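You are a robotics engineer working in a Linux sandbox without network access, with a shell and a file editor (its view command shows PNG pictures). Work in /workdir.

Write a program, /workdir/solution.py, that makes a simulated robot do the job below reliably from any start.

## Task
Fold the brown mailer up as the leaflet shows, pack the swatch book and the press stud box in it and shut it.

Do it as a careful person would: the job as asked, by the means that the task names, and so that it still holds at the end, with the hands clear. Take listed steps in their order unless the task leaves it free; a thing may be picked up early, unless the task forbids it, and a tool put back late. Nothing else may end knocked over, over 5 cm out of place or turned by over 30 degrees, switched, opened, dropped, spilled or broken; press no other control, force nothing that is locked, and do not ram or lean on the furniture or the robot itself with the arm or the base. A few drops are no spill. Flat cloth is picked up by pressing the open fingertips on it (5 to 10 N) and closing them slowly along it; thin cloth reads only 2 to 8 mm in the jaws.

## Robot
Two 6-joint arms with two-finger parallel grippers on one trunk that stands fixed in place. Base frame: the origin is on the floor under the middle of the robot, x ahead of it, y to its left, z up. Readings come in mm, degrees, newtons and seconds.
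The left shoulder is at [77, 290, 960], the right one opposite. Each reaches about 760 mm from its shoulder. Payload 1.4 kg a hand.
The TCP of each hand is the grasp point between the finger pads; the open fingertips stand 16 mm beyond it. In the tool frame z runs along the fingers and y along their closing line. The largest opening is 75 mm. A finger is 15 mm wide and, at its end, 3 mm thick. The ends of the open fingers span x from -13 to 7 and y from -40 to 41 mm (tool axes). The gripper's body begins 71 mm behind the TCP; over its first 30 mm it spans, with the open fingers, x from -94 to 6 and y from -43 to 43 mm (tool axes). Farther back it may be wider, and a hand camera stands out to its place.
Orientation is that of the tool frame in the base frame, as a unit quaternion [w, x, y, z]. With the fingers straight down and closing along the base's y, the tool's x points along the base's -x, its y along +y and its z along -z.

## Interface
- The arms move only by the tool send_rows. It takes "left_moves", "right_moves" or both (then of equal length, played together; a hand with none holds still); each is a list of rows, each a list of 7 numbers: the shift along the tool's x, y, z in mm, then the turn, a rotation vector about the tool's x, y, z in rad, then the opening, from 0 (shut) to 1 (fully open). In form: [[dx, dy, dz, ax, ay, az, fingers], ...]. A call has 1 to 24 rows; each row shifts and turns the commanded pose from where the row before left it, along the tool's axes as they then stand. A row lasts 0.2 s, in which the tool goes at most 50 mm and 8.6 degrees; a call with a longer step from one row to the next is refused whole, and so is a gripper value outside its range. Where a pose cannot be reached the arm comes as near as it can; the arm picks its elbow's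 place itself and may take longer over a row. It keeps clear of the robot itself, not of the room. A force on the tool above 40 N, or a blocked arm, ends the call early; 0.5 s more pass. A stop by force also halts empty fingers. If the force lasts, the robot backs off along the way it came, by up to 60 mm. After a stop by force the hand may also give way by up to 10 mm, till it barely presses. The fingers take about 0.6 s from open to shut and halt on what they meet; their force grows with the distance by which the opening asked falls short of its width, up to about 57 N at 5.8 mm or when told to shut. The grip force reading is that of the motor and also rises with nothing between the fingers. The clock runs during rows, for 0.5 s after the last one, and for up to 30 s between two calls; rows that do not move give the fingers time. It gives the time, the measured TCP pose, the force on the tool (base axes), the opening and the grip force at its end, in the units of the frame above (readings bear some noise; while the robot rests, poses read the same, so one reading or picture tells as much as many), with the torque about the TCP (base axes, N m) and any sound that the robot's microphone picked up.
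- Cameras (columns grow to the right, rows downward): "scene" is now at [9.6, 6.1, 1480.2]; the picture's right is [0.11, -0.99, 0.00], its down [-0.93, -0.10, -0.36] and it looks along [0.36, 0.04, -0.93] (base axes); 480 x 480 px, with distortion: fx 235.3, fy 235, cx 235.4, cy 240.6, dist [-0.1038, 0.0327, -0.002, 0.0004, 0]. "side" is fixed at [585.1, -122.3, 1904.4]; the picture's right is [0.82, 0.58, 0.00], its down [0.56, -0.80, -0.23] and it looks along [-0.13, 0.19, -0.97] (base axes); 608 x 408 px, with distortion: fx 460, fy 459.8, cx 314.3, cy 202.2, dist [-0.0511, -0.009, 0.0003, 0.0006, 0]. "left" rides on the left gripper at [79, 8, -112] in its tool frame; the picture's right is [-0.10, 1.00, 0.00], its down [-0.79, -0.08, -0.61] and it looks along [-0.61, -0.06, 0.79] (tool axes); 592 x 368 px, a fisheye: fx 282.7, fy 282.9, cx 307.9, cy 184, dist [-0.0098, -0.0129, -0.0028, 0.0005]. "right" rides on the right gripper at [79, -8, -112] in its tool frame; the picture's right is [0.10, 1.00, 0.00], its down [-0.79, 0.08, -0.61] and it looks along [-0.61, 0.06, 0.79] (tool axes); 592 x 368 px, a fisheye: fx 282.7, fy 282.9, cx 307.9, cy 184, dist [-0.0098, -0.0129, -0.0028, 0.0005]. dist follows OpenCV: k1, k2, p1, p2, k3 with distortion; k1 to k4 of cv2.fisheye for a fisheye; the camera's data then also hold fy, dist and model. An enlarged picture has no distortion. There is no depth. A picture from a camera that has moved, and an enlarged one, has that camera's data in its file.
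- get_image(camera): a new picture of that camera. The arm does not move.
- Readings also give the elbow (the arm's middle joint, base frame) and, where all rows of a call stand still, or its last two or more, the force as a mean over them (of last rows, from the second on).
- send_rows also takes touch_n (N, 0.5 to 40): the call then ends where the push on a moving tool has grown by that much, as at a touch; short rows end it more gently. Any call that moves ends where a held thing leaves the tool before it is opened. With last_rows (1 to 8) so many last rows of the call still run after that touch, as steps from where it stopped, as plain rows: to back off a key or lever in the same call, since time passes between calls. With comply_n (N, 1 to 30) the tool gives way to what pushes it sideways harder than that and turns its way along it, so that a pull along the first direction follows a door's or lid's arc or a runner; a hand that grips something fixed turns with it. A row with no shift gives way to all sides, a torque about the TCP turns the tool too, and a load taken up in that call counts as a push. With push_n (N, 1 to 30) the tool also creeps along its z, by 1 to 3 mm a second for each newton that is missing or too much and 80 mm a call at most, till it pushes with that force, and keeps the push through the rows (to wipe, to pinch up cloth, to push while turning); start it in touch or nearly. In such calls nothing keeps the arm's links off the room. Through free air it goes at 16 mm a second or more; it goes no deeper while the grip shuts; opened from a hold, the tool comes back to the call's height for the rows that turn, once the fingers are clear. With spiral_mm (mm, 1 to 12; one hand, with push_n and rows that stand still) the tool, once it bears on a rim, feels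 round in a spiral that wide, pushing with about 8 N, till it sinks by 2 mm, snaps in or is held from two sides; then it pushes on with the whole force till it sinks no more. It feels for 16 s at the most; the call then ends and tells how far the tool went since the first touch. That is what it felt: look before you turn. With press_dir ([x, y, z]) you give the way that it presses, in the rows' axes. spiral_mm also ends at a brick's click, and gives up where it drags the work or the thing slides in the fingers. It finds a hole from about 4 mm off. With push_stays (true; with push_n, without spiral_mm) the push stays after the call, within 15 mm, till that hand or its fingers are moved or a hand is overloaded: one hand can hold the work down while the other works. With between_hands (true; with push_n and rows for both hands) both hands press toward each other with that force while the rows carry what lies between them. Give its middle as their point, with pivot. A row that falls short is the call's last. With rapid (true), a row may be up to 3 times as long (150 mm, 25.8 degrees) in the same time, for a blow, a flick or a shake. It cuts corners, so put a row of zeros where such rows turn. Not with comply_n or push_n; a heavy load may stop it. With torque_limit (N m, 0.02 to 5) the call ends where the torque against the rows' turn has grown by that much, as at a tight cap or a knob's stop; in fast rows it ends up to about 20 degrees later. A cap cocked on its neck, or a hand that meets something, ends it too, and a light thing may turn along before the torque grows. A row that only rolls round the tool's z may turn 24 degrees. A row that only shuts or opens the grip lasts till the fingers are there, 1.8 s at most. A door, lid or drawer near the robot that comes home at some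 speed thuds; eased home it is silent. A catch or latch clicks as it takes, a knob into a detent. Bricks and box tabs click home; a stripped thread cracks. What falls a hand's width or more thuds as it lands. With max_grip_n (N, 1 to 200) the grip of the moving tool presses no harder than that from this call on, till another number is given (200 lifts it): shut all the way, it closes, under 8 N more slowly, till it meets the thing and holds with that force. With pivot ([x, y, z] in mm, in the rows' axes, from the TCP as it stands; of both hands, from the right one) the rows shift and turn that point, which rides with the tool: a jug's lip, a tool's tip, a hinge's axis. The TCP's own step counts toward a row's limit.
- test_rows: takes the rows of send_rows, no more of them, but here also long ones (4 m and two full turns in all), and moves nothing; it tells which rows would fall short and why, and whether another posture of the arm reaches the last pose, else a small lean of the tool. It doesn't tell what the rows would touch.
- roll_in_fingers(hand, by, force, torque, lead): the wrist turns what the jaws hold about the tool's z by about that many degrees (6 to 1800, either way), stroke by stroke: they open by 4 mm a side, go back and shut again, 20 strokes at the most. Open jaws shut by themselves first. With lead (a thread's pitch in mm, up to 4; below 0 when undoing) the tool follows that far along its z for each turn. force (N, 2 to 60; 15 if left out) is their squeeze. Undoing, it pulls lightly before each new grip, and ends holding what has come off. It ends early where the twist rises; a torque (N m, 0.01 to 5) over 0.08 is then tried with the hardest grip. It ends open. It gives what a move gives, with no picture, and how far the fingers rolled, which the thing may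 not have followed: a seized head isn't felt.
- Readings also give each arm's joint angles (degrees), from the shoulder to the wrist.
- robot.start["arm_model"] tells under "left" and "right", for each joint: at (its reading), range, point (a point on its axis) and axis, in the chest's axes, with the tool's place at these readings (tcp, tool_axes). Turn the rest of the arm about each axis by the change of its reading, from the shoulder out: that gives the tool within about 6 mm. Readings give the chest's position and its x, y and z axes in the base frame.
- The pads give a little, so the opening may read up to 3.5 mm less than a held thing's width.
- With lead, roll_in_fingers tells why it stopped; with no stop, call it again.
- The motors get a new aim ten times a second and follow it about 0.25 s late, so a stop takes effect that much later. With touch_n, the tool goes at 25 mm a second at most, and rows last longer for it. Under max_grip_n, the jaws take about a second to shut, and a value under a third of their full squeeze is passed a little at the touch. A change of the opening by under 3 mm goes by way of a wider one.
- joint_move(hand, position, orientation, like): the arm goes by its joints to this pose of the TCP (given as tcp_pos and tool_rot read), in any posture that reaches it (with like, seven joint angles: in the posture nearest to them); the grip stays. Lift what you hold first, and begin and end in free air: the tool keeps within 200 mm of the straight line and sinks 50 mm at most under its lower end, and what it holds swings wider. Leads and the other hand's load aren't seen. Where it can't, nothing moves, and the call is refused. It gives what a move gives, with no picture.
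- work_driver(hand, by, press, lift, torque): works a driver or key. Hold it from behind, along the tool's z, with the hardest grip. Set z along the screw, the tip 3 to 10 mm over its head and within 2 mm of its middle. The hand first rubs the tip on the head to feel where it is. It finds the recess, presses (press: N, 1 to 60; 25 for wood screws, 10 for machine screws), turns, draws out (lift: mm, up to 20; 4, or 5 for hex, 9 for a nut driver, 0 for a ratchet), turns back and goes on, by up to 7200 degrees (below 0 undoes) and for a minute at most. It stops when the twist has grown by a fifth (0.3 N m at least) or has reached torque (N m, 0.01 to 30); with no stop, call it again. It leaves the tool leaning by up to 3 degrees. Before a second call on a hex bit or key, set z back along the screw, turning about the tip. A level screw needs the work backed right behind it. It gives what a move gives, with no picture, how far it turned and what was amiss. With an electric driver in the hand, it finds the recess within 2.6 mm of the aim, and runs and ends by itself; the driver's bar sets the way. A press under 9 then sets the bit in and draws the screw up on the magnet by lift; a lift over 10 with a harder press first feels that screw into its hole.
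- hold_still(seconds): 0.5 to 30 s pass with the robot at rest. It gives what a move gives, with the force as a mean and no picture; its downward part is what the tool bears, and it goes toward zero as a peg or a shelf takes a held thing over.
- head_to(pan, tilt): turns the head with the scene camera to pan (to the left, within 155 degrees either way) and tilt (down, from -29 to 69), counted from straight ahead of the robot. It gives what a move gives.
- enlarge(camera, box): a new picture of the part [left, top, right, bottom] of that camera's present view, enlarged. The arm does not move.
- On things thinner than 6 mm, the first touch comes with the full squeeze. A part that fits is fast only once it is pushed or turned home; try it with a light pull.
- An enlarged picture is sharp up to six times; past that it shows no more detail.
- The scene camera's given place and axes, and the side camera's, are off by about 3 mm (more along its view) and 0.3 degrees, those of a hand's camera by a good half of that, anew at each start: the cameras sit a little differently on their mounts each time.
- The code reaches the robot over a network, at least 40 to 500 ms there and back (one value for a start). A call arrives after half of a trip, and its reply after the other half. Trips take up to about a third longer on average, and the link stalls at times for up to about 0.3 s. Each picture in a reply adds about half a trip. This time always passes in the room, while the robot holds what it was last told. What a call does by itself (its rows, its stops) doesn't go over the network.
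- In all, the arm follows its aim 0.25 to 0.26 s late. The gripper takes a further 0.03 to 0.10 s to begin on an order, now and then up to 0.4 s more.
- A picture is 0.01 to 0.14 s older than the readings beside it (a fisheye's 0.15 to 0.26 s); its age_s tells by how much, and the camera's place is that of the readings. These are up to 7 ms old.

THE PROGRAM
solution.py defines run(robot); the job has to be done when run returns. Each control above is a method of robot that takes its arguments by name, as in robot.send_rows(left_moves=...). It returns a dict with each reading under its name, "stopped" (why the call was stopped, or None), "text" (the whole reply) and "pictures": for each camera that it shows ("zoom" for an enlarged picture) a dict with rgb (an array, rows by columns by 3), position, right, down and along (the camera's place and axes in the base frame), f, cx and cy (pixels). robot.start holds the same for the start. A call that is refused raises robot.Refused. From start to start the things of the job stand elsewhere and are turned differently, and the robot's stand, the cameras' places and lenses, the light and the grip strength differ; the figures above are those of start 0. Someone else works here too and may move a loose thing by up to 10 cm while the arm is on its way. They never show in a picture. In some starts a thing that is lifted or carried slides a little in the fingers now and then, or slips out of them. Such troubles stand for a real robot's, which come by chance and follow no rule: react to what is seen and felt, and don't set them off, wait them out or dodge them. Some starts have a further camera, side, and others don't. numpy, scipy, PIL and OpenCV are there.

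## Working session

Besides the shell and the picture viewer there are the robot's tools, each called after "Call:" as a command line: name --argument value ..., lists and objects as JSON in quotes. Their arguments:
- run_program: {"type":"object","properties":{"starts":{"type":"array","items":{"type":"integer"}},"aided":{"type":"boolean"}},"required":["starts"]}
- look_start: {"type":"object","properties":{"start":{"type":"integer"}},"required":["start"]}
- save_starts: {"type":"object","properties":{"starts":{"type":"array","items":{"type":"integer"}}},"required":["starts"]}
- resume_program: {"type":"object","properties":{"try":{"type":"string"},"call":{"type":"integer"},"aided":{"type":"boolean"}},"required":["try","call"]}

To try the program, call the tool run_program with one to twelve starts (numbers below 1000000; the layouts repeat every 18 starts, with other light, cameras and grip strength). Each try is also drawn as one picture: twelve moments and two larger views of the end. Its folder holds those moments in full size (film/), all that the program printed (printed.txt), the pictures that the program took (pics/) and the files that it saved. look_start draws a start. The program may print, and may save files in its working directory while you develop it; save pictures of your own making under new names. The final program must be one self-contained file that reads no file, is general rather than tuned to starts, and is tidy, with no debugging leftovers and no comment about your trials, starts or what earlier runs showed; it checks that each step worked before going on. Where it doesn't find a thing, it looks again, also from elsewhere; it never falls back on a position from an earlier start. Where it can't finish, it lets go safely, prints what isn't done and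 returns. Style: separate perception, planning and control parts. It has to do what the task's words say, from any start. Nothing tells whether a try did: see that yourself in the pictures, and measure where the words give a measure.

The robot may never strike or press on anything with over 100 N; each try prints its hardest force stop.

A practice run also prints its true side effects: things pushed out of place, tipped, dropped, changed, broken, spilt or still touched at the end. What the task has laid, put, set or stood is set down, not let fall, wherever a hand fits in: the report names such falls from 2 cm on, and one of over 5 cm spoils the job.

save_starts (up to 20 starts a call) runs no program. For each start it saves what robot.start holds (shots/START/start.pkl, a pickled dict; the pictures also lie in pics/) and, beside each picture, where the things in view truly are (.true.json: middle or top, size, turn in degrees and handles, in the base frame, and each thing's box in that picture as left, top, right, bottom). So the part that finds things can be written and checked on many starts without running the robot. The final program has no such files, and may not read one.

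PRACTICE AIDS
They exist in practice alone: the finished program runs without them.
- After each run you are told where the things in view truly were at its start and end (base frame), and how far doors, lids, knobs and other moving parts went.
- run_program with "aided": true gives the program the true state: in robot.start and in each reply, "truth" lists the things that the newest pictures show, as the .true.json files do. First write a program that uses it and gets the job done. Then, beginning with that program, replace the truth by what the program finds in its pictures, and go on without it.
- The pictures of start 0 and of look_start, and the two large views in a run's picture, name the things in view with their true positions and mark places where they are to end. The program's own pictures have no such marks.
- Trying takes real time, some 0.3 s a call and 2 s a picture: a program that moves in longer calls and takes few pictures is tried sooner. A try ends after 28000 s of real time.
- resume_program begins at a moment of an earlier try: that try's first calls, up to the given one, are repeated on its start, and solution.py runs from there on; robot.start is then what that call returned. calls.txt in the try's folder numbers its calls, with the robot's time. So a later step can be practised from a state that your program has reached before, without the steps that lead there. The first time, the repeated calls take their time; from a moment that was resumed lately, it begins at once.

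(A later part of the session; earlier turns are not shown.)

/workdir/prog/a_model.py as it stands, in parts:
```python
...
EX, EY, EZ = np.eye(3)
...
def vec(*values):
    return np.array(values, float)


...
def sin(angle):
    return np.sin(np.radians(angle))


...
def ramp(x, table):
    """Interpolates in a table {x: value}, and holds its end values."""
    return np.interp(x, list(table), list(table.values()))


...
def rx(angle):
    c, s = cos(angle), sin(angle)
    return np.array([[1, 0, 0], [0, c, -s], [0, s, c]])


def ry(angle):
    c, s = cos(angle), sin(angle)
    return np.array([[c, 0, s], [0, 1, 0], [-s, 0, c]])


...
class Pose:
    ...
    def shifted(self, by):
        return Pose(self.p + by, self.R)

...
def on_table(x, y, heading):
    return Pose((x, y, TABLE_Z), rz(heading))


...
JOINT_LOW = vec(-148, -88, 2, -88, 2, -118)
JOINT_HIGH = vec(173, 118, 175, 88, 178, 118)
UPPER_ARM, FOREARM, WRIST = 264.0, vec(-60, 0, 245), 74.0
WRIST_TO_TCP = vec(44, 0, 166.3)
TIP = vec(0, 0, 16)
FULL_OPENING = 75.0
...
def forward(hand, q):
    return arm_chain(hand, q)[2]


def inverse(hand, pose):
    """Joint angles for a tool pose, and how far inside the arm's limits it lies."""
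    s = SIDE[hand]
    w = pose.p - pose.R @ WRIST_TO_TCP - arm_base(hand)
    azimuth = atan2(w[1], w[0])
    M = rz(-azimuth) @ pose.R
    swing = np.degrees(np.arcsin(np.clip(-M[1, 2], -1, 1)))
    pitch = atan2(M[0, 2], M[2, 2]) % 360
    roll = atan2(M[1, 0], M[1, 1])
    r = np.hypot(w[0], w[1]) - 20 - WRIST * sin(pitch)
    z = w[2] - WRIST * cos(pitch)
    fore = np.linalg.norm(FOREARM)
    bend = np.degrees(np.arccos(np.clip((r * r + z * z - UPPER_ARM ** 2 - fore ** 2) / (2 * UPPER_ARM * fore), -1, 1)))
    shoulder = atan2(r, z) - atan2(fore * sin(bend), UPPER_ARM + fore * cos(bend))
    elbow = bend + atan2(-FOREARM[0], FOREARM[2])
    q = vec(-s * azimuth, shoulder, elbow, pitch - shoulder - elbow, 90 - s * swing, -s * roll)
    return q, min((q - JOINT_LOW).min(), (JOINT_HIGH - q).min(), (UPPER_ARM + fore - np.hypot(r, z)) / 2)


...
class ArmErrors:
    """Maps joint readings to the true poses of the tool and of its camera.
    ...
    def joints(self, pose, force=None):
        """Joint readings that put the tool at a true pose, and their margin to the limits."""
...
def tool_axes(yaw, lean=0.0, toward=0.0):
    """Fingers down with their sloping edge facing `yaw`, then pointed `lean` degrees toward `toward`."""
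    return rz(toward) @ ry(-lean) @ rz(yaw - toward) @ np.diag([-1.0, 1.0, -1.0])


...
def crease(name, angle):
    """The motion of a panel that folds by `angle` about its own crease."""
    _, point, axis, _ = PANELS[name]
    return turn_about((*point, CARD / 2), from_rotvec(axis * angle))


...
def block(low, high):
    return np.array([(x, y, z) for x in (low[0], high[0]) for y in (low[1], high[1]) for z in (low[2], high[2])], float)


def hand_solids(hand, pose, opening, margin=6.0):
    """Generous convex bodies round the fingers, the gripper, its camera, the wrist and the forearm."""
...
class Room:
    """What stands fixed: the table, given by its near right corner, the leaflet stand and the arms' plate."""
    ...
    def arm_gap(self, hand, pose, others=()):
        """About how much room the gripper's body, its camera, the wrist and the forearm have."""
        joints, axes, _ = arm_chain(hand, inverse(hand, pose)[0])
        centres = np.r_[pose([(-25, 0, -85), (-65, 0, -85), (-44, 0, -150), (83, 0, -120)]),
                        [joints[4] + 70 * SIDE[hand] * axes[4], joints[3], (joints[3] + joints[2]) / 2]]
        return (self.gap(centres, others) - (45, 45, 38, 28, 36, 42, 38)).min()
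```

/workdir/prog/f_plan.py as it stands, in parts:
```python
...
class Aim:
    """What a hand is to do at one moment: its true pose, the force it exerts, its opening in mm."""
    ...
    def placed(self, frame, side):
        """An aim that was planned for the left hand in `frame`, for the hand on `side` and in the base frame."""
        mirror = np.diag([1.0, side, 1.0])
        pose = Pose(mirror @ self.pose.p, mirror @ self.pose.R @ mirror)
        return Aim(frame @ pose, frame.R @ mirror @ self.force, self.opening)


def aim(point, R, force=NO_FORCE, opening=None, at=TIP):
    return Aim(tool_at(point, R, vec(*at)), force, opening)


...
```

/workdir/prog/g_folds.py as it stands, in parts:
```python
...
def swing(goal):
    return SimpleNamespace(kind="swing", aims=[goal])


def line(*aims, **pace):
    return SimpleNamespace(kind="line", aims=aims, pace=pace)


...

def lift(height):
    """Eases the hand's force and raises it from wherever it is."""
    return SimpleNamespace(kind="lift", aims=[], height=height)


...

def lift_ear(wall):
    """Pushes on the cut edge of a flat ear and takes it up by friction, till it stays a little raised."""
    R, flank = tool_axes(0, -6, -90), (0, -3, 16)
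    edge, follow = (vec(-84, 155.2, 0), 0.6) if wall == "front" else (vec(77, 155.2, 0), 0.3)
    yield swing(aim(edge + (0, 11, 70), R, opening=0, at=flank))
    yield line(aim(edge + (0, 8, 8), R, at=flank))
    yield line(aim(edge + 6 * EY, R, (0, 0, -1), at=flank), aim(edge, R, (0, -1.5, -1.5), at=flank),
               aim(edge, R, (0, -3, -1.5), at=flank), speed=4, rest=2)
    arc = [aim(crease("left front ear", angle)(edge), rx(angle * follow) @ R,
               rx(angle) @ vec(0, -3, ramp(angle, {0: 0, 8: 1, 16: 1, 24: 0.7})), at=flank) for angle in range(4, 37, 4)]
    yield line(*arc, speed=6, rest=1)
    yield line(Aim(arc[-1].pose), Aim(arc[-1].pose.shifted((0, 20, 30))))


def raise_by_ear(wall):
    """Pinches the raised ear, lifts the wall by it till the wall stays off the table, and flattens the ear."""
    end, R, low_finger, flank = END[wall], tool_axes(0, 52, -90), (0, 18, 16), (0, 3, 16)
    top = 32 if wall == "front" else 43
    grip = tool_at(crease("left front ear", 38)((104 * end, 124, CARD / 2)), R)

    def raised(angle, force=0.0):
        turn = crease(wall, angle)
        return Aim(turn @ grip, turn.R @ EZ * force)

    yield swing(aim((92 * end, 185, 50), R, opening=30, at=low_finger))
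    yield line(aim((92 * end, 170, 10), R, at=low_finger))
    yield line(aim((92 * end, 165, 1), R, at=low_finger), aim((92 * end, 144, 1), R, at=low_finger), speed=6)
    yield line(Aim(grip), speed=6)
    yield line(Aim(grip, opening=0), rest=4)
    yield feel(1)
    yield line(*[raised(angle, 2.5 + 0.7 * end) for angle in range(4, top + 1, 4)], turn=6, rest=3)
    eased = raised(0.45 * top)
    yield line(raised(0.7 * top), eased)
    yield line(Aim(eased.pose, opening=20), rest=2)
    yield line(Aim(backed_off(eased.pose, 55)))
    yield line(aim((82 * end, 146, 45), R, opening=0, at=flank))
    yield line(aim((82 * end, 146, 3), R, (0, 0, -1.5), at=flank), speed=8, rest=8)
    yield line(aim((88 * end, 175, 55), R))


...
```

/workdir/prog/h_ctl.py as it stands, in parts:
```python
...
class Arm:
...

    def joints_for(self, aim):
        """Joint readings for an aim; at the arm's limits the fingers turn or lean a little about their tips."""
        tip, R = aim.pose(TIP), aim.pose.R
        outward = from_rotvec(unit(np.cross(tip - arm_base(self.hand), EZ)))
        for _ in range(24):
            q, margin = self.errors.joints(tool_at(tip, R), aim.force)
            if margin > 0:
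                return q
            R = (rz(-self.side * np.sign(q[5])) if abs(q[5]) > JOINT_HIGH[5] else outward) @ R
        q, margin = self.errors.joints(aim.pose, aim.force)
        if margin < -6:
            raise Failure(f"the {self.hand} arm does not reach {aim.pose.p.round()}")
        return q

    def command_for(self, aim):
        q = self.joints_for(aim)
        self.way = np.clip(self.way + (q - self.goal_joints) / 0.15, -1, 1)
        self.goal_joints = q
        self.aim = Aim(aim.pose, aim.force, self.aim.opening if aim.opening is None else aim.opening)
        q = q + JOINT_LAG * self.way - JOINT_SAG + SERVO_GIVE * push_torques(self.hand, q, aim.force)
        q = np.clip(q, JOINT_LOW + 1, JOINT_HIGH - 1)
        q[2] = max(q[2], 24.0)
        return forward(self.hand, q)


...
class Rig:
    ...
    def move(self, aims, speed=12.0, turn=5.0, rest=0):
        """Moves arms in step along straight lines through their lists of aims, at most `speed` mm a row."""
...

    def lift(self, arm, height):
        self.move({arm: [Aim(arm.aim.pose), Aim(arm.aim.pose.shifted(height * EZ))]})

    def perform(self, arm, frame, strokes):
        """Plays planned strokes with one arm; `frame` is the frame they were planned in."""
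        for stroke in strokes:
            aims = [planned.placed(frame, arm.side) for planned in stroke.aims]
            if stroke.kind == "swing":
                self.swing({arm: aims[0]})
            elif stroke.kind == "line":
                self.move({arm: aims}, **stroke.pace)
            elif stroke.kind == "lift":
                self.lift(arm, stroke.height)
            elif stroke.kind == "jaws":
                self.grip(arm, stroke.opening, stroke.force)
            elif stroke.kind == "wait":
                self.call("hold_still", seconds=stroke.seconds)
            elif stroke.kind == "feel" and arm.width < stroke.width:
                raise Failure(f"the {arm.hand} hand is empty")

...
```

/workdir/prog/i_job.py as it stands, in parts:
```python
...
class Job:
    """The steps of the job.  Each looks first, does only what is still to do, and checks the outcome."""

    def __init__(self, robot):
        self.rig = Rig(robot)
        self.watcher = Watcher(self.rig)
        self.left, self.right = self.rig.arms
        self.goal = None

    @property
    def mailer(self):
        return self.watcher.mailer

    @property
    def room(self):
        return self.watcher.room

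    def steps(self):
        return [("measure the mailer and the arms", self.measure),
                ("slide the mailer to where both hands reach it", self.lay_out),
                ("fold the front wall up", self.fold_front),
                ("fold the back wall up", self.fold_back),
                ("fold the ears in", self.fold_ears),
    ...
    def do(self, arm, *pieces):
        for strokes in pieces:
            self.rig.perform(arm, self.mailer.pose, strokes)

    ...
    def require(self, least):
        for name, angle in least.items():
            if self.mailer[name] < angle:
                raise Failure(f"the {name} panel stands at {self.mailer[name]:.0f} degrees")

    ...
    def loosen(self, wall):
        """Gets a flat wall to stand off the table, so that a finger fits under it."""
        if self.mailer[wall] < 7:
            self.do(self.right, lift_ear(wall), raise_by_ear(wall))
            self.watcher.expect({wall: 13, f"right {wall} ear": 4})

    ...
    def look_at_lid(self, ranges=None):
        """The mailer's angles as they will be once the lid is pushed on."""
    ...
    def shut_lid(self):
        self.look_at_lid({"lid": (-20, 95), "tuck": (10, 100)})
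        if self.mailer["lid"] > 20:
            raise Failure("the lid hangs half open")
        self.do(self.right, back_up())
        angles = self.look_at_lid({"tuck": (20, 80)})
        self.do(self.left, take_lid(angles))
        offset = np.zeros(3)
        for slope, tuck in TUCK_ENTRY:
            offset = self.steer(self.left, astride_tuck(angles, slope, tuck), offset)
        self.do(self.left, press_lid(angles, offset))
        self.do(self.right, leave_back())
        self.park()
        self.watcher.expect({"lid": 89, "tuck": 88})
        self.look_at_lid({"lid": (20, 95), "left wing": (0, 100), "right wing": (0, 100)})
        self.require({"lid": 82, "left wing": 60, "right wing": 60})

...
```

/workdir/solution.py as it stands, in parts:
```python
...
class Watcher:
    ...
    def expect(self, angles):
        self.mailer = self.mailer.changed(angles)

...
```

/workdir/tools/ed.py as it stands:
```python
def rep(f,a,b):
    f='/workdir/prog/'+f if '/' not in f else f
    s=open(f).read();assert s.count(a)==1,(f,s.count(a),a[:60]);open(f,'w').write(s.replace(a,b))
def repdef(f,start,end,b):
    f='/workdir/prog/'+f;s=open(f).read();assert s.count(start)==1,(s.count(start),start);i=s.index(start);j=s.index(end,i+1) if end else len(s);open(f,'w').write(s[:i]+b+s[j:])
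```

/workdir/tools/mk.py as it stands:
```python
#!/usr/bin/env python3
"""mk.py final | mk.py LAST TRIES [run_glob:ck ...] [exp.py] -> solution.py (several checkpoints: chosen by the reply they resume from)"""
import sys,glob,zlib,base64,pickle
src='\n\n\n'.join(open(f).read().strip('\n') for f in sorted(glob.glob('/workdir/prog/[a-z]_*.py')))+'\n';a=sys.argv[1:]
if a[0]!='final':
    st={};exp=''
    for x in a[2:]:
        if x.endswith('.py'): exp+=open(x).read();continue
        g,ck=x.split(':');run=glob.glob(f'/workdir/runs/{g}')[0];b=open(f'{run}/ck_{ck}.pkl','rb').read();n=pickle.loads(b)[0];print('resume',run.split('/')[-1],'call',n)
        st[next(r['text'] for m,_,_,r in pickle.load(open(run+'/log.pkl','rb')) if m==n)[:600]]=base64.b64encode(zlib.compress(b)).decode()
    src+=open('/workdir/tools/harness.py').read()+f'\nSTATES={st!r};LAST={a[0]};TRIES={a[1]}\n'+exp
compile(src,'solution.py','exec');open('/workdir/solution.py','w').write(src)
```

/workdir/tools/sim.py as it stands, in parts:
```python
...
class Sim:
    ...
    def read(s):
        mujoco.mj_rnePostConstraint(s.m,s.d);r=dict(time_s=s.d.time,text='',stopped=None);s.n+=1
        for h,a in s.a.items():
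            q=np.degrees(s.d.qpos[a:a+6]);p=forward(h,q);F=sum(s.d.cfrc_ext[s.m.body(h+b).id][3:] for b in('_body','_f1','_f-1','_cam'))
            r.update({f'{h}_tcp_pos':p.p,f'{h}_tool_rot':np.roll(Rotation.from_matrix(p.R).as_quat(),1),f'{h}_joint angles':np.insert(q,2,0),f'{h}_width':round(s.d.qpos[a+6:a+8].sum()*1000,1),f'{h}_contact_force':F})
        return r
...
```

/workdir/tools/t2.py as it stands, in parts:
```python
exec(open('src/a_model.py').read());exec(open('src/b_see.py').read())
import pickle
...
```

```bash
cd /workdir; for s in 27 28 31; do echo == $s; grep -E "lift_ear|bend_back|raise_by_ear" runs/046_start$s/det.txt | cut -c1-150 | head -70; done | head -150
```

```text
== 27
93 r lift_ear 0 swing tip [ -82. -168.   68.] err [ 2.  1. -2.] F [ 0.6 -0.9  0.5] w 0.0
94 r lift_ear 1 line tip [ -83. -167.    6.] err [ 1. -1. -2.] F [-0.6 -0.5 -0.5] w 0.0
95 r lift_ear 2 line tip [ -85. -163.    1.] err [-1. -5.  0.] F [ 0.5  3.5 -3.9] w 0.0
96 r lift_ear 3 line tip [ -85. -149.   32.] err [-1. -1. -2.] F [ 1.4  3.1 -0.9] w 0.0
    lift_ear3 Rfe=32
98 r lift_ear 4 line tip [ -83. -168.   63.] err [ 1.  0. -1.] F [-1.3 -1.1  0.8] w 0.0
99 r raise_by_ear 0 swing tip [ -89. -175.   64.] err [ 3. -1. -0.] F [-0.2  0.   0.3] w 30.0
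100 r raise_by_ear 1 line tip [ -91. -160.   21.] err [ 1. -1. -3.] F [-0.2 -0.5 -0.9] w 30.0
101 r raise_by_ear 2 line tip [ -88. -136.   14.] err [ 4. -3. -1.] F [-0.5  0.3  0.5] w 30.0
102 r raise_by_ear 3 line tip [-100. -121.   14.] err [ 4. -2. -2.] F [-0.7  1.5  0.9] w 30.0
103 r raise_by_ear 4 line tip [-101. -119.   16.] err [ 3. -1. -1.] F [-1.   0.7 -0.2] w 2.1
103 r raise_by_ear 5 feel tip [-101. -119.   16.] err [ 3. -1. -1.] F [-1.   0.7 -0.2] w 2.1
104 r raise_by_ear 6 line tip [ -87. -120.   38.] err [ 3. -1. -0.] F [1.8 0.1 0.2] w 2.1
    raise_by_ear6 F=32 Rfe=38
106 r raise_by_ear 7 line tip [ -96. -120.   27.] err [ 3. -1. -0.] F [-0.8 -0.6  0.7] w 2.1
107 r raise_by_ear 8 line tip [ -97. -120.   27.] err [ 2. -1. -0.] F [-0.8  0.2  0.8] w 20.1
108 r raise_by_ear 9 line tip [ -89. -163.   58.] err [ 1. -1. -1.] F [-0.2  0.7  0.8] w 19.9
109 r raise_by_ear 10 line tip [ -80. -146.   46.] err [ 2. -2. -2.] F [-1.2  0.7  1. ] w 0.0
110 r raise_by_ear 11 line tip [ -80. -145.    7.] err [ 2. -0.  1.] F [ 0.7  0.  -2.5] w 0.0
111 r raise_by_ear 12 line tip [ -85. -174.   55.] err [ 3.  1. -0.] F [-1.4 -0.1  1.8] w 0.0
126 r lift_ear 0 swing tip [  77. -169.   69.] err [ 0. -0. -1.] F [2.4 0.5 0.5] w 0.0
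127 r lift_ear 1 line tip [  79. -168.    7.] err [ 2. -1. -2.] F [ 0.1 -0.4 -0.5] w 0.0
128 r lift_ear 2 line tip [  77. -158.    1.] err [0. 0. 0.] F [ 0.8  3.3 -2.1] w 0.0
129 r lift_ear 3 line tip [  64. -156.   14.] err [-13.  -8. -19.] F [-1.7  2.8 -1.2] w 0.0
    lift_ear3 F=83 Rfe=-2 Rbe=26
131 r lift_ear 4 line tip [  82. -168.   63.] err [ 5.  1. -0.] F [-0.5 -0.   0.4] w 0.0
132 r raise_by_ear 0 swing tip [  93. -175.   61.] err [ 1. -1. -3.] F [ 0.1 -0.   0.1] w 30.0
133 r raise_by_ear 1 line tip [  94. -162.   24.] err [ 2. -3.  0.] F [-0.7  0.4 -0.3] w 30.0
134 r raise_by_ear 2 line tip [  95. -138.   14.] err [ 3. -5. -1.] F [-3.2  0.8  1.2] w 30.0
135 r raise_by_ear 3 line tip [ 103. -125.   14.] err [-1. -6. -2.] F [ 1.8  0.6 -0.6] w 30.0
136 r raise_by_ear 4 line tip [ 101. -122.   18.] err [-3. -3.  2.] F [ 2.3  1.4 -2.1] w 2.1
136 r raise_by_ear 5 feel tip [ 101. -122.   18.] err [-3. -3.  2.] F [ 2.3  1.4 -2.1] w 2.1
137 r raise_by_ear 6 line tip [  82. -122.   40.] err [-2. -3. -2.] F [-2.4  1.6  2.2] w 2.1
    raise_by_ear6 F=83 B=39 Rfe=-2 Rbe=38
139 r raise_by_ear 7 line tip [  92. -121.   30.] err [-4. -2. -0.] F [ 2.4  1.8 -1.9] w 2.1
140 r raise_by_ear 8 line tip [  96. -121.   28.] err [-1. -3. -2.] F [ 1.3  0.5 -0.3] w 19.9
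141 r raise_by_ear 9 line tip [  86. -163.   60.] err [ 0. -1. -2.] F [0.  0.  0.1] w 19.9
142 r raise_by_ear 10 line tip [  82. -147.   48.] err [ 0. -2.  0.] F [ 1.7 -0.3  0.2] w 0.0
143 r raise_by_ear 11 line tip [  84. -146.    7.] err [ 2. -2.  1.] F [ 2.  -0.  -2.6] w 0.0
144 r raise_by_ear 12 line tip [  85. -173.   45.] err [ -3.   2. -10.] F [-1.  -0.7 -0.9] w 0.0
150 r bend_back 0 swing tip [ 244. -168.   95.] err [3. 2. 6.] F [-1.   0.2  0.1] w 0.0
151 r bend_back 1 line tip [ 231. -124.  -30.] err [-33.  -4. -42.] F [ 0.8  1.  -2.7] w 0.0
172 r bend_back 0 swing tip [ 242. -171.   91.] err [ 2. -1.  1.] F [ 0.3  0.2 -0.9] w 0.0
173 r bend_back 1 line tip [ 264. -122.   16.] err [ 0. -2.  4.] F [ 1.3  0.4 -1.3] w 0.0
174 r bend_back 2 line tip [263. -69.  35.] err [ 2. -9. -2.] F [-1.8  1.1  1. ] w 0.0
176 r bend_back 3 line tip [-88. -44. 116.] err [ 4. -2. -0.] F [-1.4  0.8 -2.6] w 0.0
177 r bend_back 4 wait tip [-91. -43. 115.] err [ 1. -1. -2.] F [-1.   1.1 -1.1] w 0.0
    bend_back4 F=83 lid=13 Lbe=-4 Rfe=-2
179 r bend_back 5 line tip [ 136. -170.  174.] err [-1. -0. -1.] F [ 1.1 -1.2 -0.9] w 0.0
== 28
112 r lift_ear 0 swing tip [ -88. -170.   68.] err [-4. -1. -3.] F [ 1.1  0.3 -0.4] w 0.0
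113 r lift_ear 1 line tip [ -83. -166.    8.] err [ 1.  0. -0.] F [ 0.2  0.4 -0.3] w 0.0
114 r lift_ear 2 line tip [ -84. -158.   -0.] err [-0. -0. -0.] F [ 0.1  3.8 -1.6] w 0.0
115 r lift_ear 3 line tip [ -86. -148.   33.] err [-2.  0. -1.] F [ 1.6  2.6 -0.5] w 0.0
    lift_ear3 Rfe=36
117 r lift_ear 4 line tip [ -83. -167.   64.] err [1. 1. 0.] F [-0.8 -0.5  0. ] w 0.0
118 r raise_by_ear 0 swing tip [ -91. -173.   65.] err [1. 1. 1.] F [-0.9  1.1  0.4] w 29.9
119 r raise_by_ear 1 line tip [ -93. -160.   24.] err [-1. -1.  0.] F [ 0.3  0.6 -2.5] w 29.9
120 r raise_by_ear 2 line tip [ -90. -133.   15.] err [ 2. -0.  0.] F [-0.8  0.5  0.6] w 29.9
121 r raise_by_ear 3 line tip [-100. -119.   17.] err [ 4. -0.  1.] F [-0.8  1.1  0.6] w 30.3
122 r raise_by_ear 4 line tip [-100. -120.   16.] err [ 4. -1.  0.] F [-0.9  1.2  0.1] w 2.0
122 r raise_by_ear 5 feel tip [-100. -120.   16.] err [ 4. -1.  0.] F [-0.9  1.2  0.1] w 2.0
123 r raise_by_ear 6 line tip [ -87. -120.   38.] err [ 2. -1.  0.] F [2.6 0.5 0. ] w 2.0
    raise_by_ear6 F=32 Rfe=38
125 r raise_by_ear 7 line tip [ -96. -120.   27.] err [ 3. -1. -0.] F [-0.6  1.2  1.9] w 2.0
126 r raise_by_ear 8 line tip [ -97. -120.   27.] err [ 2. -1. -0.] F [0.3 0.6 0.5] w 20.1
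127 r raise_by_ear 9 line tip [ -89. -161.   60.] err [2. 1. 1.] F [ 0.5 -0.4  0.7] w 20.1
128 r raise_by_ear 10 line tip [ -80. -144.   49.] err [ 2. -0.  2.] F [0.1 0.7 0.9] w 0.0
129 r raise_by_ear 11 line tip [ -81. -144.    7.] err [ 1. -0.  2.] F [ 0.7  0.1 -2.7] w 0.0
130 r raise_by_ear 12 line tip [ -86. -175.   54.] err [ 2. -0. -1.] F [ 1.  -0.8  0.3] w 0.0
145 r lift_ear 0 swing tip [  74. -169.   71.] err [-3. -0.  1.] F [ 3.5  0.9 -0.1] w 0.0
146 r lift_ear 1 line tip [  78. -167.   10.] err [ 1. -1.  2.] F [-0.4  0.1 -0.7] w 0.0
147 r lift_ear 2 line tip [  75. -158.    0.] err [-2. -0. -0.] F [ 2.   4.1 -1.2] w 0.0
148 r lift_ear 3 line tip [  80. -129.   27.] err [ 3. 20. -6.] F [1.9 1.2 0.2] w 0.0
    lift_ear3 F=83 Rfe=-2
150 r lift_ear 4 line tip [  76. -167.   63.] err [-1.  2. -1.] F [-2.1 -0.9  0. ] w 0.0
151 r raise_by_ear 0 swing tip [  93. -174.   63.] err [ 1.  0. -1.] F [-1.1 -0.5  0.2] w 29.9
152 r raise_by_ear 1 line tip [  92. -160.   24.] err [ 0. -1.  0.] F [-0.3  0.9  0.2] w 29.9
153 r raise_by_ear 2 line tip [  95. -146.   14.] err [  3. -13.  -1.] F [-1.4  4.2 -0.2] w 30.3
154 r raise_by_ear 3 line tip [  98. -142.   14.] err [ -6. -23.  -2.] F [ 0.9  7.5 -2.7] w 30.3
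155 r raise_by_ear 4 line tip [ 102. -119.   15.] err [-2. -0. -1.] F [ 0.8  1.3 -0.6] w 0.0
170 r lift_ear 0 swing tip [  77. -170.   71.] err [-0. -1.  0.] F [ 3.7  1.2 -0.5] w 0.0
171 r lift_ear 1 line tip [  77. -167.   10.] err [ 0. -1.  1.] F [ 0.8 -0.1 -0.2] w 0.0
172 r lift_ear 2 line tip [  74. -158.    0.] err [-3.  0. -0.] F [ 1.5  4.1 -1.7] w 0.0
173 r lift_ear 3 line tip [  76. -131.   28.] err [-1. 17. -6.] F [-0.   0.7 -0.1] w 0.0
    lift_ear3 F=82 Rfe=-2 Rbe=9
175 r lift_ear 4 line tip [  76. -168.   62.] err [-1.  1. -2.] F [-1.5 -0.3 -0.6] w 0.0
176 r raise_by_ear 0 swing tip [  87. -173.   61.] err [-5.  1. -3.] F [ 3.2 -1.1 -0.6] w 29.9
177 r raise_by_ear 1 line tip [  92. -160.   25.] err [ 0. -1.  1.] F [ 0.9 -0.3  0. ] w 29.9
178 r raise_by_ear 2 line tip [  93. -135.   16.] err [ 1. -2.  1.] F [ 0.9  1.4 -0.2] w 29.9
179 r raise_by_ear 3 line tip [ 100. -123.   16.] err [-4. -4. -0.] F [4.  0.4 0.2] w 29.9
180 r raise_by_ear 4 line tip [ 103. -122.   19.] err [-1. -3.  3.] F [ 1.7  1.3 -1.5] w 2.0
180 r raise_by_ear 5 feel tip [ 103. -122.   19.] err [-1. -3.  3.] F [ 1.7  1.3 -1.5] w 2.0
181 r raise_by_ear 6 line tip [  83. -122.   41.] err [-1. -3. -1.] F [-3.   1.5  3. ] w 2.0
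    raise_by_ear6 F=82 B=40 Rfe=-2 Rbe=39
183 r raise_by_ear 7 line tip [  94. -121.   31.] err [-2. -2.  1.] F [0.2 1.4 0.3] w 2.0
184 r raise_by_ear 8 line tip [  96. -121.   30.] err [-1. -2. -1.] F [ 0.6  0.4 -0.2] w 20.1
185 r raise_by_ear 9 line tip [  85. -162.   62.] err [-1.  0. -1.] F [-1.4  0.2  0.2] w 20.1
186 r raise_by_ear 10 line tip [  79. -143.   49.] err [-3.  1.  2.] F [ 3.1 -1.  -1.2] w 0.0
187 r raise_by_ear 11 line tip [  82. -145.    8.] err [-0. -1.  2.] F [ 1.1  0.1 -2.3] w 0.0
188 r raise_by_ear 12 line tip [  90. -174.   59.] err [2. 1. 4.] F [ 1.7 -1.4 -0.6] w 0.0
194 r bend_back 0 swing tip [ 244. -169.   90.] err [3. 1. 0.] F [-4.2  1.1  1. ] w 0.0
195 r bend_back 1 line tip [ 261. -119.   14.] err [-3.  1.  2.] F [ 3.2 -0.6 -0.9] w 0.0
196 r bend_back 2 line tip [264. -71.  31.] err [  3. -11.  -6.] F [-2.1  2.3  1.3] w 0.0
198 r bend_back 3 line tip [-89. -43. 117.] err [ 3. -1.  0.] F [-1.4 -0.3 -0.5] w 0.0
199 r bend_back 4 wait tip [-91. -43. 116.] err [ 1. -1. -0.] F [-0.9  1.1 -1.3] w 0.0
    bend_back4 F=82 lid=12 Lbe=-5 Rfe=-2
201 r bend_back 5 line tip [ 137. -171.  177.] err [ 0. -1.  2.] F [-0.8 -0.3 -0.3] w 0.0
== 31
95 r lift_ear 0 swing tip [ -89. -171.   66.] err [-5. -2. -4.] F [ 2.4  1.  -0.2] w 0.0
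96 r lift_ear 1 line tip [ -84. -167.    8.] err [-0. -1. -1.] F [ 0.2 -0.5 -0.1] w 0.0
97 r lift_ear 2 line tip [ -86. -164.    1.] err [-2. -6.  0.] F [ 0.1  4.7 -4.5] w 0.0
98 r lift_ear 3 line tip [ -87. -149.   33.] err [-3. -1. -1.] F [ 0.8  4.7 -0.9] w 0.0
    lift_ear3 Rfe=35
100 r lift_ear 4 line tip [ -85. -169.   65.] err [-1. -1.  1.] F [-0.6 -1.3  0.6] w 0.0
101 r raise_by_ear 0 swing tip [ -92. -175.   63.] err [-0. -1. -1.] F [-0.3 -0.1 -0.1] w 30.0
102 r raise_by_ear 1 line tip [ -92. -159.   22.] err [-0.  0. -2.] F [ 0.5  0.5 -0.4] w 30.0
103 r raise_by_ear 2 line tip [ -92. -135.   15.] err [-0. -2.  0.] F [-0.2  0.6  0.2] w 30.0
104 r raise_by_ear 3 line tip [-102. -122.   17.] err [ 2. -3.  1.] F [-1.6  0.9  0.9] w 30.0
105 r raise_by_ear 4 line tip [-104. -122.   18.] err [-0. -3.  1.] F [-0.2  0.4  0.1] w 2.1
105 r raise_by_ear 5 feel tip [-104. -122.   18.] err [-0. -3.  1.] F [-0.2  0.4  0.1] w 2.1
106 r raise_by_ear 6 line tip [ -88. -121.   41.] err [ 1. -2.  3.] F [ 2.4  0.4 -0.2] w 2.1
    raise_by_ear6 F=32 Rfe=38
108 r raise_by_ear 7 line tip [ -98. -121.   30.] err [ 1. -2.  3.] F [-0.7  1.7 -0.9] w 2.1
109 r raise_by_ear 8 line tip [ -99. -121.   28.] err [ 0. -2.  1.] F [-0.6  1.2  0.5] w 20.2
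110 r raise_by_ear 9 line tip [ -92. -162.   60.] err [-2.  0.  1.] F [ 0.5 -0.1  0.4] w 20.2
111 r raise_by_ear 10 line tip [ -81. -146.   47.] err [ 1. -2. -0.] F [-0.5  0.3  0.5] w 0.0
112 r raise_by_ear 11 line tip [ -81. -145.    7.] err [ 1. -0.  2.] F [ 0.5  0.  -2.7] w 0.0
113 r raise_by_ear 12 line tip [ -88. -175.   56.] err [-0.  0.  1.] F [ 0.9 -0.6 -0.4] w 0.0
128 r lift_ear 0 swing tip [  77. -169.   70.] err [-0. -0. -0.] F [-1.6  1.  -0.4] w 0.0
129 r lift_ear 1 line tip [  80. -168.    9.] err [ 3. -2.  0.] F [-1.7 -0.1 -0.7] w 0.0
130 r lift_ear 2 line tip [  77. -162.    1.] err [-0. -4.  0.] F [-0.7  3.  -3.5] w 0.0
131 r lift_ear 3 line tip [  79. -129.   25.] err [ 2. 19. -8.] F [-0.2  0.2  0.3] w 0.0
    lift_ear3 F=82 Rbe=3
133 r lift_ear 4 line tip [  76. -168.   58.] err [-1.  0. -5.] F [1.2 0.6 0.4] w 0.0
134 r raise_by_ear 0 swing tip [  90. -175.   63.] err [-2. -1. -1.] F [ 1.6 -0.2 -0.6] w 30.0
135 r raise_by_ear 1 line tip [  92. -161.   25.] err [ 0. -2.  1.] F [ 0.3  0.2 -1.2] w 30.0
136 r raise_by_ear 2 line tip [  93. -141.   14.] err [ 1. -8. -1.] F [-1.5  0.2  0.6] w 30.0
137 r raise_by_ear 3 line tip [  96. -133.   14.] err [ -8. -14.  -3.] F [ 3.3  3.3 -0.8] w 30.2
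138 r raise_by_ear 4 line tip [  99. -126.   21.] err [-5. -7.  5.] F [ 3.2  3.1 -2.7] w 2.1
138 r raise_by_ear 5 feel tip [  99. -126.   21.] err [-5. -7.  5.] F [ 3.2  3.1 -2.7] w 2.1
139 r raise_by_ear 6 line tip [  80. -127.   42.] err [-4. -8.  0.] F [-1.8  3.1  0.8] w 2.0
    raise_by_ear6 F=82 B=38 Rbe=39
141 r raise_by_ear 7 line tip [  90. -125.   33.] err [-6. -6.  2.] F [ 3.6  2.2 -1.7] w 2.0
142 r raise_by_ear 8 line tip [  96. -123.   32.] err [-1. -4.  2.] F [ 0.1  1.  -0.5] w 20.2
143 r raise_by_ear 9 line tip [  86. -163.   62.] err [ 1. -1. -1.] F [-1.2  0.1  0.3] w 20.0
144 r raise_by_ear 10 line tip [  80. -145.   49.] err [-2. -1.  1.] F [ 2.8  0.  -0.6] w 0.0
145 r raise_by_ear 11 line tip [  80. -147.    8.] err [-2. -2.  3.] F [ 2.3 -0.4 -2.6] w 0.0
146 r raise_by_ear 12 line tip [  86. -176.   51.] err [-2. -1. -4.] F [ 1.2 -0.3  0.3] w 0.0
```

```bash
cd /workdir; python3 - <<'EOF'
exec(open('/workdir/tools/ed.py').read())
rep('a_model.py',"UPPER_ARM, FOREARM, WRIST = 264.0, vec(-60, 0, 245), 74.0\n","UPPER_ARM, FOREARM, WRIST = 264.0, vec(-60, 0, 245), 74.0\nREACH = 500.0    # from shoulder to wrist, with the elbow still a little bent\n")
rep('a_model.py',"(UPPER_ARM + fore - np.hypot(r, z)) / 2)","(REACH - np.hypot(r, z)) / 2)")
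rep('h_ctl.py',"""        q = np.clip(q, JOINT_LOW + 1, JOINT_HIGH - 1)
        q[2] = max(q[2], 24.0)
        return forward(self.hand, q)""","""        return forward(self.hand, np.clip(q, JOINT_LOW + 1, JOINT_HIGH - 1))""")
EOF
cat > /tmp/e1.py <<'EOF'
exec(open('/workdir/tools/plib.py').read())
E=ArmErrors('right')
def pts(hand,p,op):
    out=[]
    for k in(1,-1):
        for z,back,thick in ((16,-7,3),(-18,-40,7),(-55,-95,22)):
            for x in np.linspace(back,7,4): out.append((x,k*(op/2+thick),z))
    out+=list(block((-97,-45,-101),(7,45,-71)))+list(block((-73,-29,-190),(-15,29,-101)))+list(block((68,-23,-135),(98,23,-105)))
    return p(np.array(out,float))
for pose in (on_table(402,0,1),on_table(409,10,4),on_table(422,5,2)):
  for follow,top in((.3,36),(.6,28),(.6,36)):
    o=[]
    for lean in(0,5,8,11,14):
        R=ry(-lean)@tool_axes(0,-6,-90);a=aim(crease('left front ear',top)((77,155.2,0)),rx(top*follow)@R,at=(0,-3,16)).placed(pose,-1)
        h=aim((10,15,7),rx(-25)@tool_axes(0,15,0)).placed(pose,1).pose
        S=np.array(hand_solids('left',h,0,0));P=pts('right',a.pose,0);g=(S[...,:3]@P.T+S[...,3:]).max(1).min()
        o.append((lean,round(2*E.joints(a.pose)[1]),round(g),round(Room(vec(0,0),None).arm_gap('right',a.pose,list(S)))))
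    print(pose.p[:2],follow,top,o)
EOF
python3 /tmp/e1.py
```

```text
[402.   0.] 0.3 36 [(0, 1, 44, 34), (5, 21, 50, 28), (8, 33, 55, 32), (11, 45, 61, 37), (14, 57, 54, 35)]
[402.   0.] 0.6 28 [(0, -7, 30, 22), (5, 12, 36, 17), (8, 24, 42, 21), (11, 36, 47, 26), (14, 48, 38, 26)]
[402.   0.] 0.6 36 [(0, -19, 20, 15), (5, 0, 21, 5), (8, 12, 26, 7), (11, 24, 32, 11), (14, 36, 28, 14)]
[409.  10.] 0.3 36 [(0, -16, 46, 36), (5, 4, 46, 26), (8, 16, 52, 27), (11, 29, 58, 32), (14, 41, 56, 37)]
[409.  10.] 0.6 28 [(0, -23, 31, 24), (5, -4, 33, 14), (8, 9, 39, 16), (11, 21, 45, 21), (14, 33, 40, 23)]
[409.  10.] 0.6 36 [(0, -34, 21, 17), (5, -15, 17, 6), (8, -3, 23, 2), (11, 9, 29, 7), (14, 22, 29, 12)]
[422.   5.] 0.3 36 [(0, -21, 43, 33), (5, -1, 52, 31), (8, 11, 57, 35), (11, 23, 61, 38), (14, 36, 53, 34)]
[422.   5.] 0.6 28 [(0, -29, 30, 21), (5, -9, 39, 20), (8, 3, 44, 24), (11, 15, 46, 27), (14, 27, 38, 29)]
[422.   5.] 0.6 36 [(0, -40, 19, 14), (5, -21, 23, 5), (8, -9, 28, 9), (11, 3, 34, 14), (14, 16, 27, 12)]
```

```bash
cd /workdir; python3 - <<'EOF'
exec(open('/workdir/tools/ed.py').read())
repdef('g_folds.py','def lift_ear(wall):','def raise_by_ear','''def lift_ear(wall):
    """Pushes on the cut edge of a flat ear and takes it up by friction, till it stays a little raised."""
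    edge, lean, top = (vec(-84, 155.2, 0), 0, 36) if wall == "front" else (vec(77, 155.2, 0), 8, 32)
    R, flank = ry(-lean) @ tool_axes(0, -6, -90), (0, -3, 16 + 7.5 * sin(lean))
    yield swing(aim(edge + (0, 11, 70), R, opening=0, at=flank))
    yield line(aim(edge + (0, 8, 8), R, at=flank))
    yield line(aim(edge + 6 * EY, R, -EZ, at=flank),
               *[aim(edge, R, (0, -push, -press), at=flank) for push, press in ((1.5, 1.5), (3.5, 1.5), (3.5, 0.3))],
               speed=4, rest=2)
    yield line(*[aim(crease("left front ear", angle)(edge), rx(0.6 * angle) @ R,
                     rx(angle) @ vec(0, -3, ramp(angle, {0: 0, 8: 1, 16: 1, 24: 0.7})), at=flank)
                 for angle in range(4, top + 1, 4)], speed=6, rest=1)


''')
rep('g_folds.py','''def lift(height):
    """Eases the hand's force and raises it from wherever it is."""
    return SimpleNamespace(kind="lift", aims=[], height=height)''','''def lift(height, outward=0):
    """Eases the hand's force and raises it from wherever it is."""
    return SimpleNamespace(kind="lift", aims=[], height=height, outward=outward)''')
rep('h_ctl.py','''    def lift(self, arm, height):
        self.move({arm: [Aim(arm.aim.pose), Aim(arm.aim.pose.shifted(height * EZ))]})''','''    def lift(self, arm, height, outward=0):
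        self.move({arm: [Aim(arm.aim.pose), Aim(arm.aim.pose.shifted((0, outward * arm.side, height)))]})''')
rep('h_ctl.py','self.lift(arm, stroke.height)','self.lift(arm, stroke.height, stroke.outward)')
rep('h_ctl.py','''    def joints_for(self, aim):''','''    @property
    def miss(self):
        """How far the fingertips are from their aim."""
        return np.linalg.norm(self.tip - self.aim.pose(TIP))

    def joints_for(self, aim):''')
rep('i_job.py','''        if self.mailer[wall] < 7:
            self.do(self.right, lift_ear(wall), raise_by_ear(wall))
            self.watcher.expect({wall: 13, f"right {wall} ear": 4})''','''        if self.mailer[wall] >= 7:
            return
        for _ in range(3):
            self.do(self.right, lift_ear(wall))
            slipped = self.right.miss > 10
            self.rig.lift(self.right, 30, outward=20)
            if not slipped:
                break
        self.do(self.right, raise_by_ear(wall))
        self.watcher.expect({wall: 13, f"right {wall} ear": 4})''')
rep('i_job.py','''        self.look_at_lid({"lid": (20, 95), "left wing": (0, 100), "right wing": (0, 100)})
        self.require({"lid": 82, "left wing": 60, "right wing": 60})''','''        self.look_at_lid({"lid": (20, 95)})
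        self.require({"lid": 83})''')
EOF
tools/mk.py 3 2 046_start27:2 046_start28:2 046_start31:2
```

```text
resume 046_start27 call 121
resume 046_start28 call 140
resume 046_start31 call 123
```

Call:
resume_program --try "046_start28" --call 140 --aided true

```text
start 28: the program ran to its end; ended at 376 s after 38 calls; force stops 0; side effects: none; picture: runs/052_start28/film.png
truly, at the start (base frame, mm): brown mailer middle [390.0, -3.0, 741.0], turned 59.0 degrees; swatch book middle [303.0, 356.0, 748.0], turned 80.0 degrees; brown mailer inside top [387.0, -1.0, 743.0], turned 59.0 degrees; press stud box middle [443.0, -240.0, 749.0], turned 157.0 degrees; brown mailer left outer wall middle [322.0, -118.0, 741.0], turned to -0.0 degrees (shut 90.0, open 0.0); brown mailer left wall top middle [304.0, -147.0, 741.0], turned to 0.0 degrees (shut 90.0, open 0.0); brown mailer left back ear middle [250.0, -66.0, 741.0], turned to 0.0 degrees (shut 90.0, open 0.0); brown mailer left inner wall middle [287.0, -176.0, 741.0], turned to 0.0 degrees (shut 90.0, open 0.0); brown mailer left front ear middle [401.0, -157.0, 741.0], turned to -0.0 degrees (shut 90.0, open 0.0); brown mailer back wall middle [313.0, 43.0, 741.0], turned to -0.0 degrees (shut 90.0, open 0.0); brown mailer front wall middle [467.0, -49.0, 741.0], turned to 0.0 degrees (shut 90.0, open 0.0); brown mailer right lid wing middle [295.0, 187.0, 741.0], turned to 0.0 degrees (shut 90.0, open 0.0); brown mailer left lid wing middle [178.0, -10.0, 741.0], turned to 0.0 degrees (shut 90.0, open 0.0); brown mailer right back ear middle [379.0, 150.0, 741.0], turned to 0.0 degrees (shut 90.0, open 0.0); brown mailer lid middle [238.0, 88.0, 741.0], turned to -0.0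 degrees (shut 90.0, open 0.0); brown mailer tuck flap middle [165.0, 131.0, 741.0], turned to -0.0 degrees (shut 90.0, open 0.0)
truly, at the end (base frame, mm): brown mailer middle [402.0, -8.0, 741.0], turned -86.0 degrees; swatch book middle [274.0, 365.0, 748.0], turned 90.0 degrees; brown mailer inside top [406.0, -7.0, 743.0], turned -86.0 degrees; press stud box middle [553.0, -320.0, 749.0], turned -150.0 degrees; brown mailer left wall top middle [392.0, 160.0, 742.0], turned to -0.7 degrees (shut 90.0, open 0.0); brown mailer left inner wall middle [390.0, 193.0, 741.0], turned to 0.7 degrees (shut 90.0, open 0.0); brown mailer left outer wall middle [394.0, 126.0, 742.0], turned to 0.1 degrees (shut 90.0, open 0.0); brown mailer left front ear middle [331.0, 114.0, 770.0], turned to -0.9 degrees (shut 90.0, open 0.0); brown mailer right lid wing middle [486.0, -117.0, 860.0], turned to 1.1 degrees (shut 90.0, open 0.0); brown mailer left back ear middle [459.0, 122.0, 770.0], turned to -1.0 degrees (shut 90.0, open 0.0); brown mailer left lid wing middle [472.0, 112.0, 860.0], turned to 0.4 degrees (shut 90.0, open 0.0); brown mailer right back ear middle [473.0, -129.0, 770.0], turned to 3.3 degrees (shut 90.0, open 0.0); brown mailer tuck flap middle [489.0, -2.0, 942.0], turned to 1.1 degrees (shut 90.0, open 0.0); brown mailer lid middle [479.0, -3.0, 859.0], turned to 3.2 degrees (shut 90.0, open 0.0); brown mailer front wall middle [340.0, -12.0, 771.0], turned to 82.5 degrees (shut 90.0, open 0.0); brown mailer back wall middle [467.0, -4.0, 772.0], turned to 79.8 degrees (shut 90.0, open 0.0)
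truly, parts that move: brown mailer left outer wall turns from 90 (shut) to 0 (open) degrees: -0 at the start, -0 to 2.2 on the way, 0.1 at the end; brown mailer left wall top turns from 90 (shut) to 0 (open) degrees: 0 at the start, -0.8 to 2.1 on the way, -0.7 at the end; brown mailer left back ear turns from 90 (shut) to 0 (open) degrees: 0 at the start, -4 to 0.7 on the way, -1 at the end; brown mailer left inner wall turns from 90 (shut) to 0 (open) degrees: 0 at the start, 0 to 1.1 on the way, 0.7 at the end; brown mailer left front ear turns from 90 (shut) to 0 (open) degrees: -0 at the start, -8.3 to 0.1 on the way, -0.9 at the end; brown mailer back wall turns from 90 (shut) to 0 (open) degrees: -0 at the start, -0 to 79.8 on the way, 79.8 at the end; brown mailer front wall turns from 90 (shut) to 0 (open) degrees: 0 at the start, 0 to 138.8 on the way, 82.5 at the end; brown mailer right lid wing turns from 90 (shut) to 0 (open) degrees: 0 at the start, 0 to 1.2 on the way, 1.1 at the end
```

```bash
cd /workdir; cat runs/052_start28/out.txt; grep -E "lift_ear|bend_back|raise_by_ear6" runs/052_start28/det.txt | cut -c1-130
```

```text
[144] 402,-8,4 [-1. -1.  0.] 0.96 B=2
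[168] 402,-9,4 [-1. -1. -0.] 0.96 B=13
[177] 402,-9,4 [ 0. -1. -0.] 0.86 B=83(80)
== CK 3 fold the back wall up call 178 t 376.1
145 r lift_ear 0 swing tip [  79. -169.   72.] err [2. 1. 1.] F [-0.6 -0.2 -0.1] w 0.0 44.1
146 r lift_ear 1 line tip [  79. -167.   10.] err [ 3. -1.  1.] F [ 0.6  0.6 -0.4] w 0.0 44.7
147 r lift_ear 2 line tip [  76. -158.    1.] err [-1. -0. -0.] F [ 0.9  4.4 -0.1] w 0.0 44.4
148 r lift_ear 3 line tip [  75. -151.   30.] err [-2. -1. -2.] F [ 1.5  4.3 -0.3] w 0.0 44.5
    lift_ear3 F=83 Rfe=-2 Rbe=31
    raise_by_ear6 F=83 B=40 Rfe=-2 Rbe=39
169 r bend_back 0 swing tip [ 243. -169.   90.] err [2. 1. 0.] F [ 0.3 -0.3 -0.8] w 0.0 44.5
170 r bend_back 1 line tip [ 265. -121.   12.] err [ 1. -1.  0.] F [ 1.8  0.6 -1. ] w 0.0 44.5
171 r bend_back 2 line tip [267. -69.  34.] err [ 6. -9. -2.] F [-3.2  0.7  1.3] w 0.0 44.3
173 r bend_back 3 line tip [-87. -42. 114.] err [ 6.  0. -2.] F [-2.   1.8 -1.2] w 0.0 44.5
174 r bend_back 4 wait tip [-90. -42. 113.] err [ 3.  0. -3.] F [-0.9  1.2 -1.3] w 0.0 44.3
    bend_back4 F=82 lid=14 Lbe=-4 Rfe=-2
176 r bend_back 5 line tip [ 138. -169.  172.] err [ 1.  1. -3.] F [ 1.7 -0.8 -0.6] w 0.0 44.8
```

```bash
cd /workdir; tools/mk.py 10 3 051_start31:8
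```

```text
resume 051_start31 call 345
```

Call:
resume_program --try "051_start31" --call 345 --aided true

```text
start 31: the program ran to its end; ended at 1062 s after 90 calls; force stops 0; side effects: none; picture: runs/053_start31/film.png
truly, at the start (base frame, mm): brown mailer middle [373.0, 2.0, 741.0], turned -81.0 degrees; swatch book middle [355.0, 390.0, 748.0], turned 65.0 degrees; brown mailer inside top [377.0, 2.0, 743.0], turned -81.0 degrees; press stud box middle [308.0, -296.0, 749.0], turned 6.0 degrees; brown mailer right front ear middle [305.0, -136.0, 741.0], turned to -0.0 degrees (shut 90.0, open 0.0); brown mailer right outer wall middle [394.0, -131.0, 741.0], turned to -0.0 degrees (shut 90.0, open 0.0); brown mailer right wall top middle [399.0, -164.0, 741.0], turned to 0.0 degrees (shut 90.0, open 0.0); brown mailer front wall middle [285.0, -12.0, 741.0], turned to 0.0 degrees (shut 90.0, open 0.0); brown mailer right inner wall middle [404.0, -197.0, 741.0], turned to 0.0 degrees (shut 90.0, open 0.0); brown mailer right back ear middle [480.0, -109.0, 741.0], turned to 0.0 degrees (shut 90.0, open 0.0); brown mailer left front ear middle [267.0, 113.0, 741.0], turned to -0.0 degrees (shut 90.0, open 0.0); brown mailer left wall top middle [347.0, 168.0, 741.0], turned to 0.0 degrees (shut 90.0, open 0.0); brown mailer left inner wall middle [342.0, 200.0, 741.0], turned to 0.0 degrees (shut 90.0, open 0.0); brown mailer left outer wall middle [353.0, 134.0, 741.0], turned to -0.0 degrees (shut 90.0, open 0.0); brown mailer back wall middle [462.0, 15.0, 741.0], turned to -0.0 degrees (shut 90.0, open 0.0); brown mailer left back ear middle [441.0, 140.0, 741.0], turned to 0.0 degrees (shut 90.0, open 0.0)
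truly, at the end (base frame, mm): brown mailer middle [405.0, 11.0, 741.0], turned -85.0 degrees; swatch book middle [410.0, 9.0, 751.0], turned -84.0 degrees; brown mailer inside top [409.0, 11.0, 743.0], turned -85.0 degrees; press stud box middle [407.0, 16.0, 769.0], turned 96.0 degrees; brown mailer left wall top middle [396.0, 111.0, 802.0], turned to 93.0 degrees (shut 90.0, open 0.0); brown mailer left front ear middle [362.0, 107.0, 772.0], turned to 89.5 degrees (shut 90.0, open 0.0); brown mailer left lid wing middle [442.0, 104.0, 862.0], turned to 95.6 degrees (shut 90.0, open 0.0); brown mailer left outer wall middle [396.0, 114.0, 772.0], turned to 89.5 degrees (shut 90.0, open 0.0); mailer leaflet middle [621.0, 462.0, 873.0], turned -94.0 degrees; brown mailer right front ear middle [381.0, -92.0, 772.0], turned to 89.5 degrees (shut 90.0, open 0.0); brown mailer left inner wall middle [396.0, 107.0, 772.0], turned to 86.3 degrees (shut 90.0, open 0.0); brown mailer right wall top middle [415.0, -89.0, 802.0], turned to 93.1 degrees (shut 90.0, open 0.0); brown mailer left back ear middle [431.0, 114.0, 773.0], turned to 89.5 degrees (shut 90.0, open 0.0)
truly, parts that move: brown mailer right front ear turns from 90 (shut) to 0 (open) degrees: -0 at the start, -0 to 90 on the way, 89.5 at the end; brown mailer right outer wall turns from 90 (shut) to 0 (open) degrees: -0 at the start, -0 to 90.4 on the way, 89.5 at the end; brown mailer right wall top turns from 90 (shut) to 0 (open) degrees: 0 at the start, 0 to 94.4 on the way, 93.1 at the end; brown mailer front wall turns from 90 (shut) to 0 (open) degrees: 0 at the start, 0 to 88.6 on the way, 87.6 at the end; brown mailer right inner wall turns from 90 (shut) to 0 (open) degrees: 0 at the start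, 0 to 98.9 on the way, 86.2 at the end; brown mailer right back ear turns from 90 (shut) to 0 (open) degrees: 0 at the start, 0 to 90 on the way, 89.5 at the end; brown mailer left front ear turns from 90 (shut) to 0 (open) degrees: -0 at the start, -0 to 90.1 on the way, 89.5 at the end; brown mailer left wall top turns from 90 (shut) to 0 (open) degrees: 0 at the start, 0 to 94.1 on the way, 93 at the end
```

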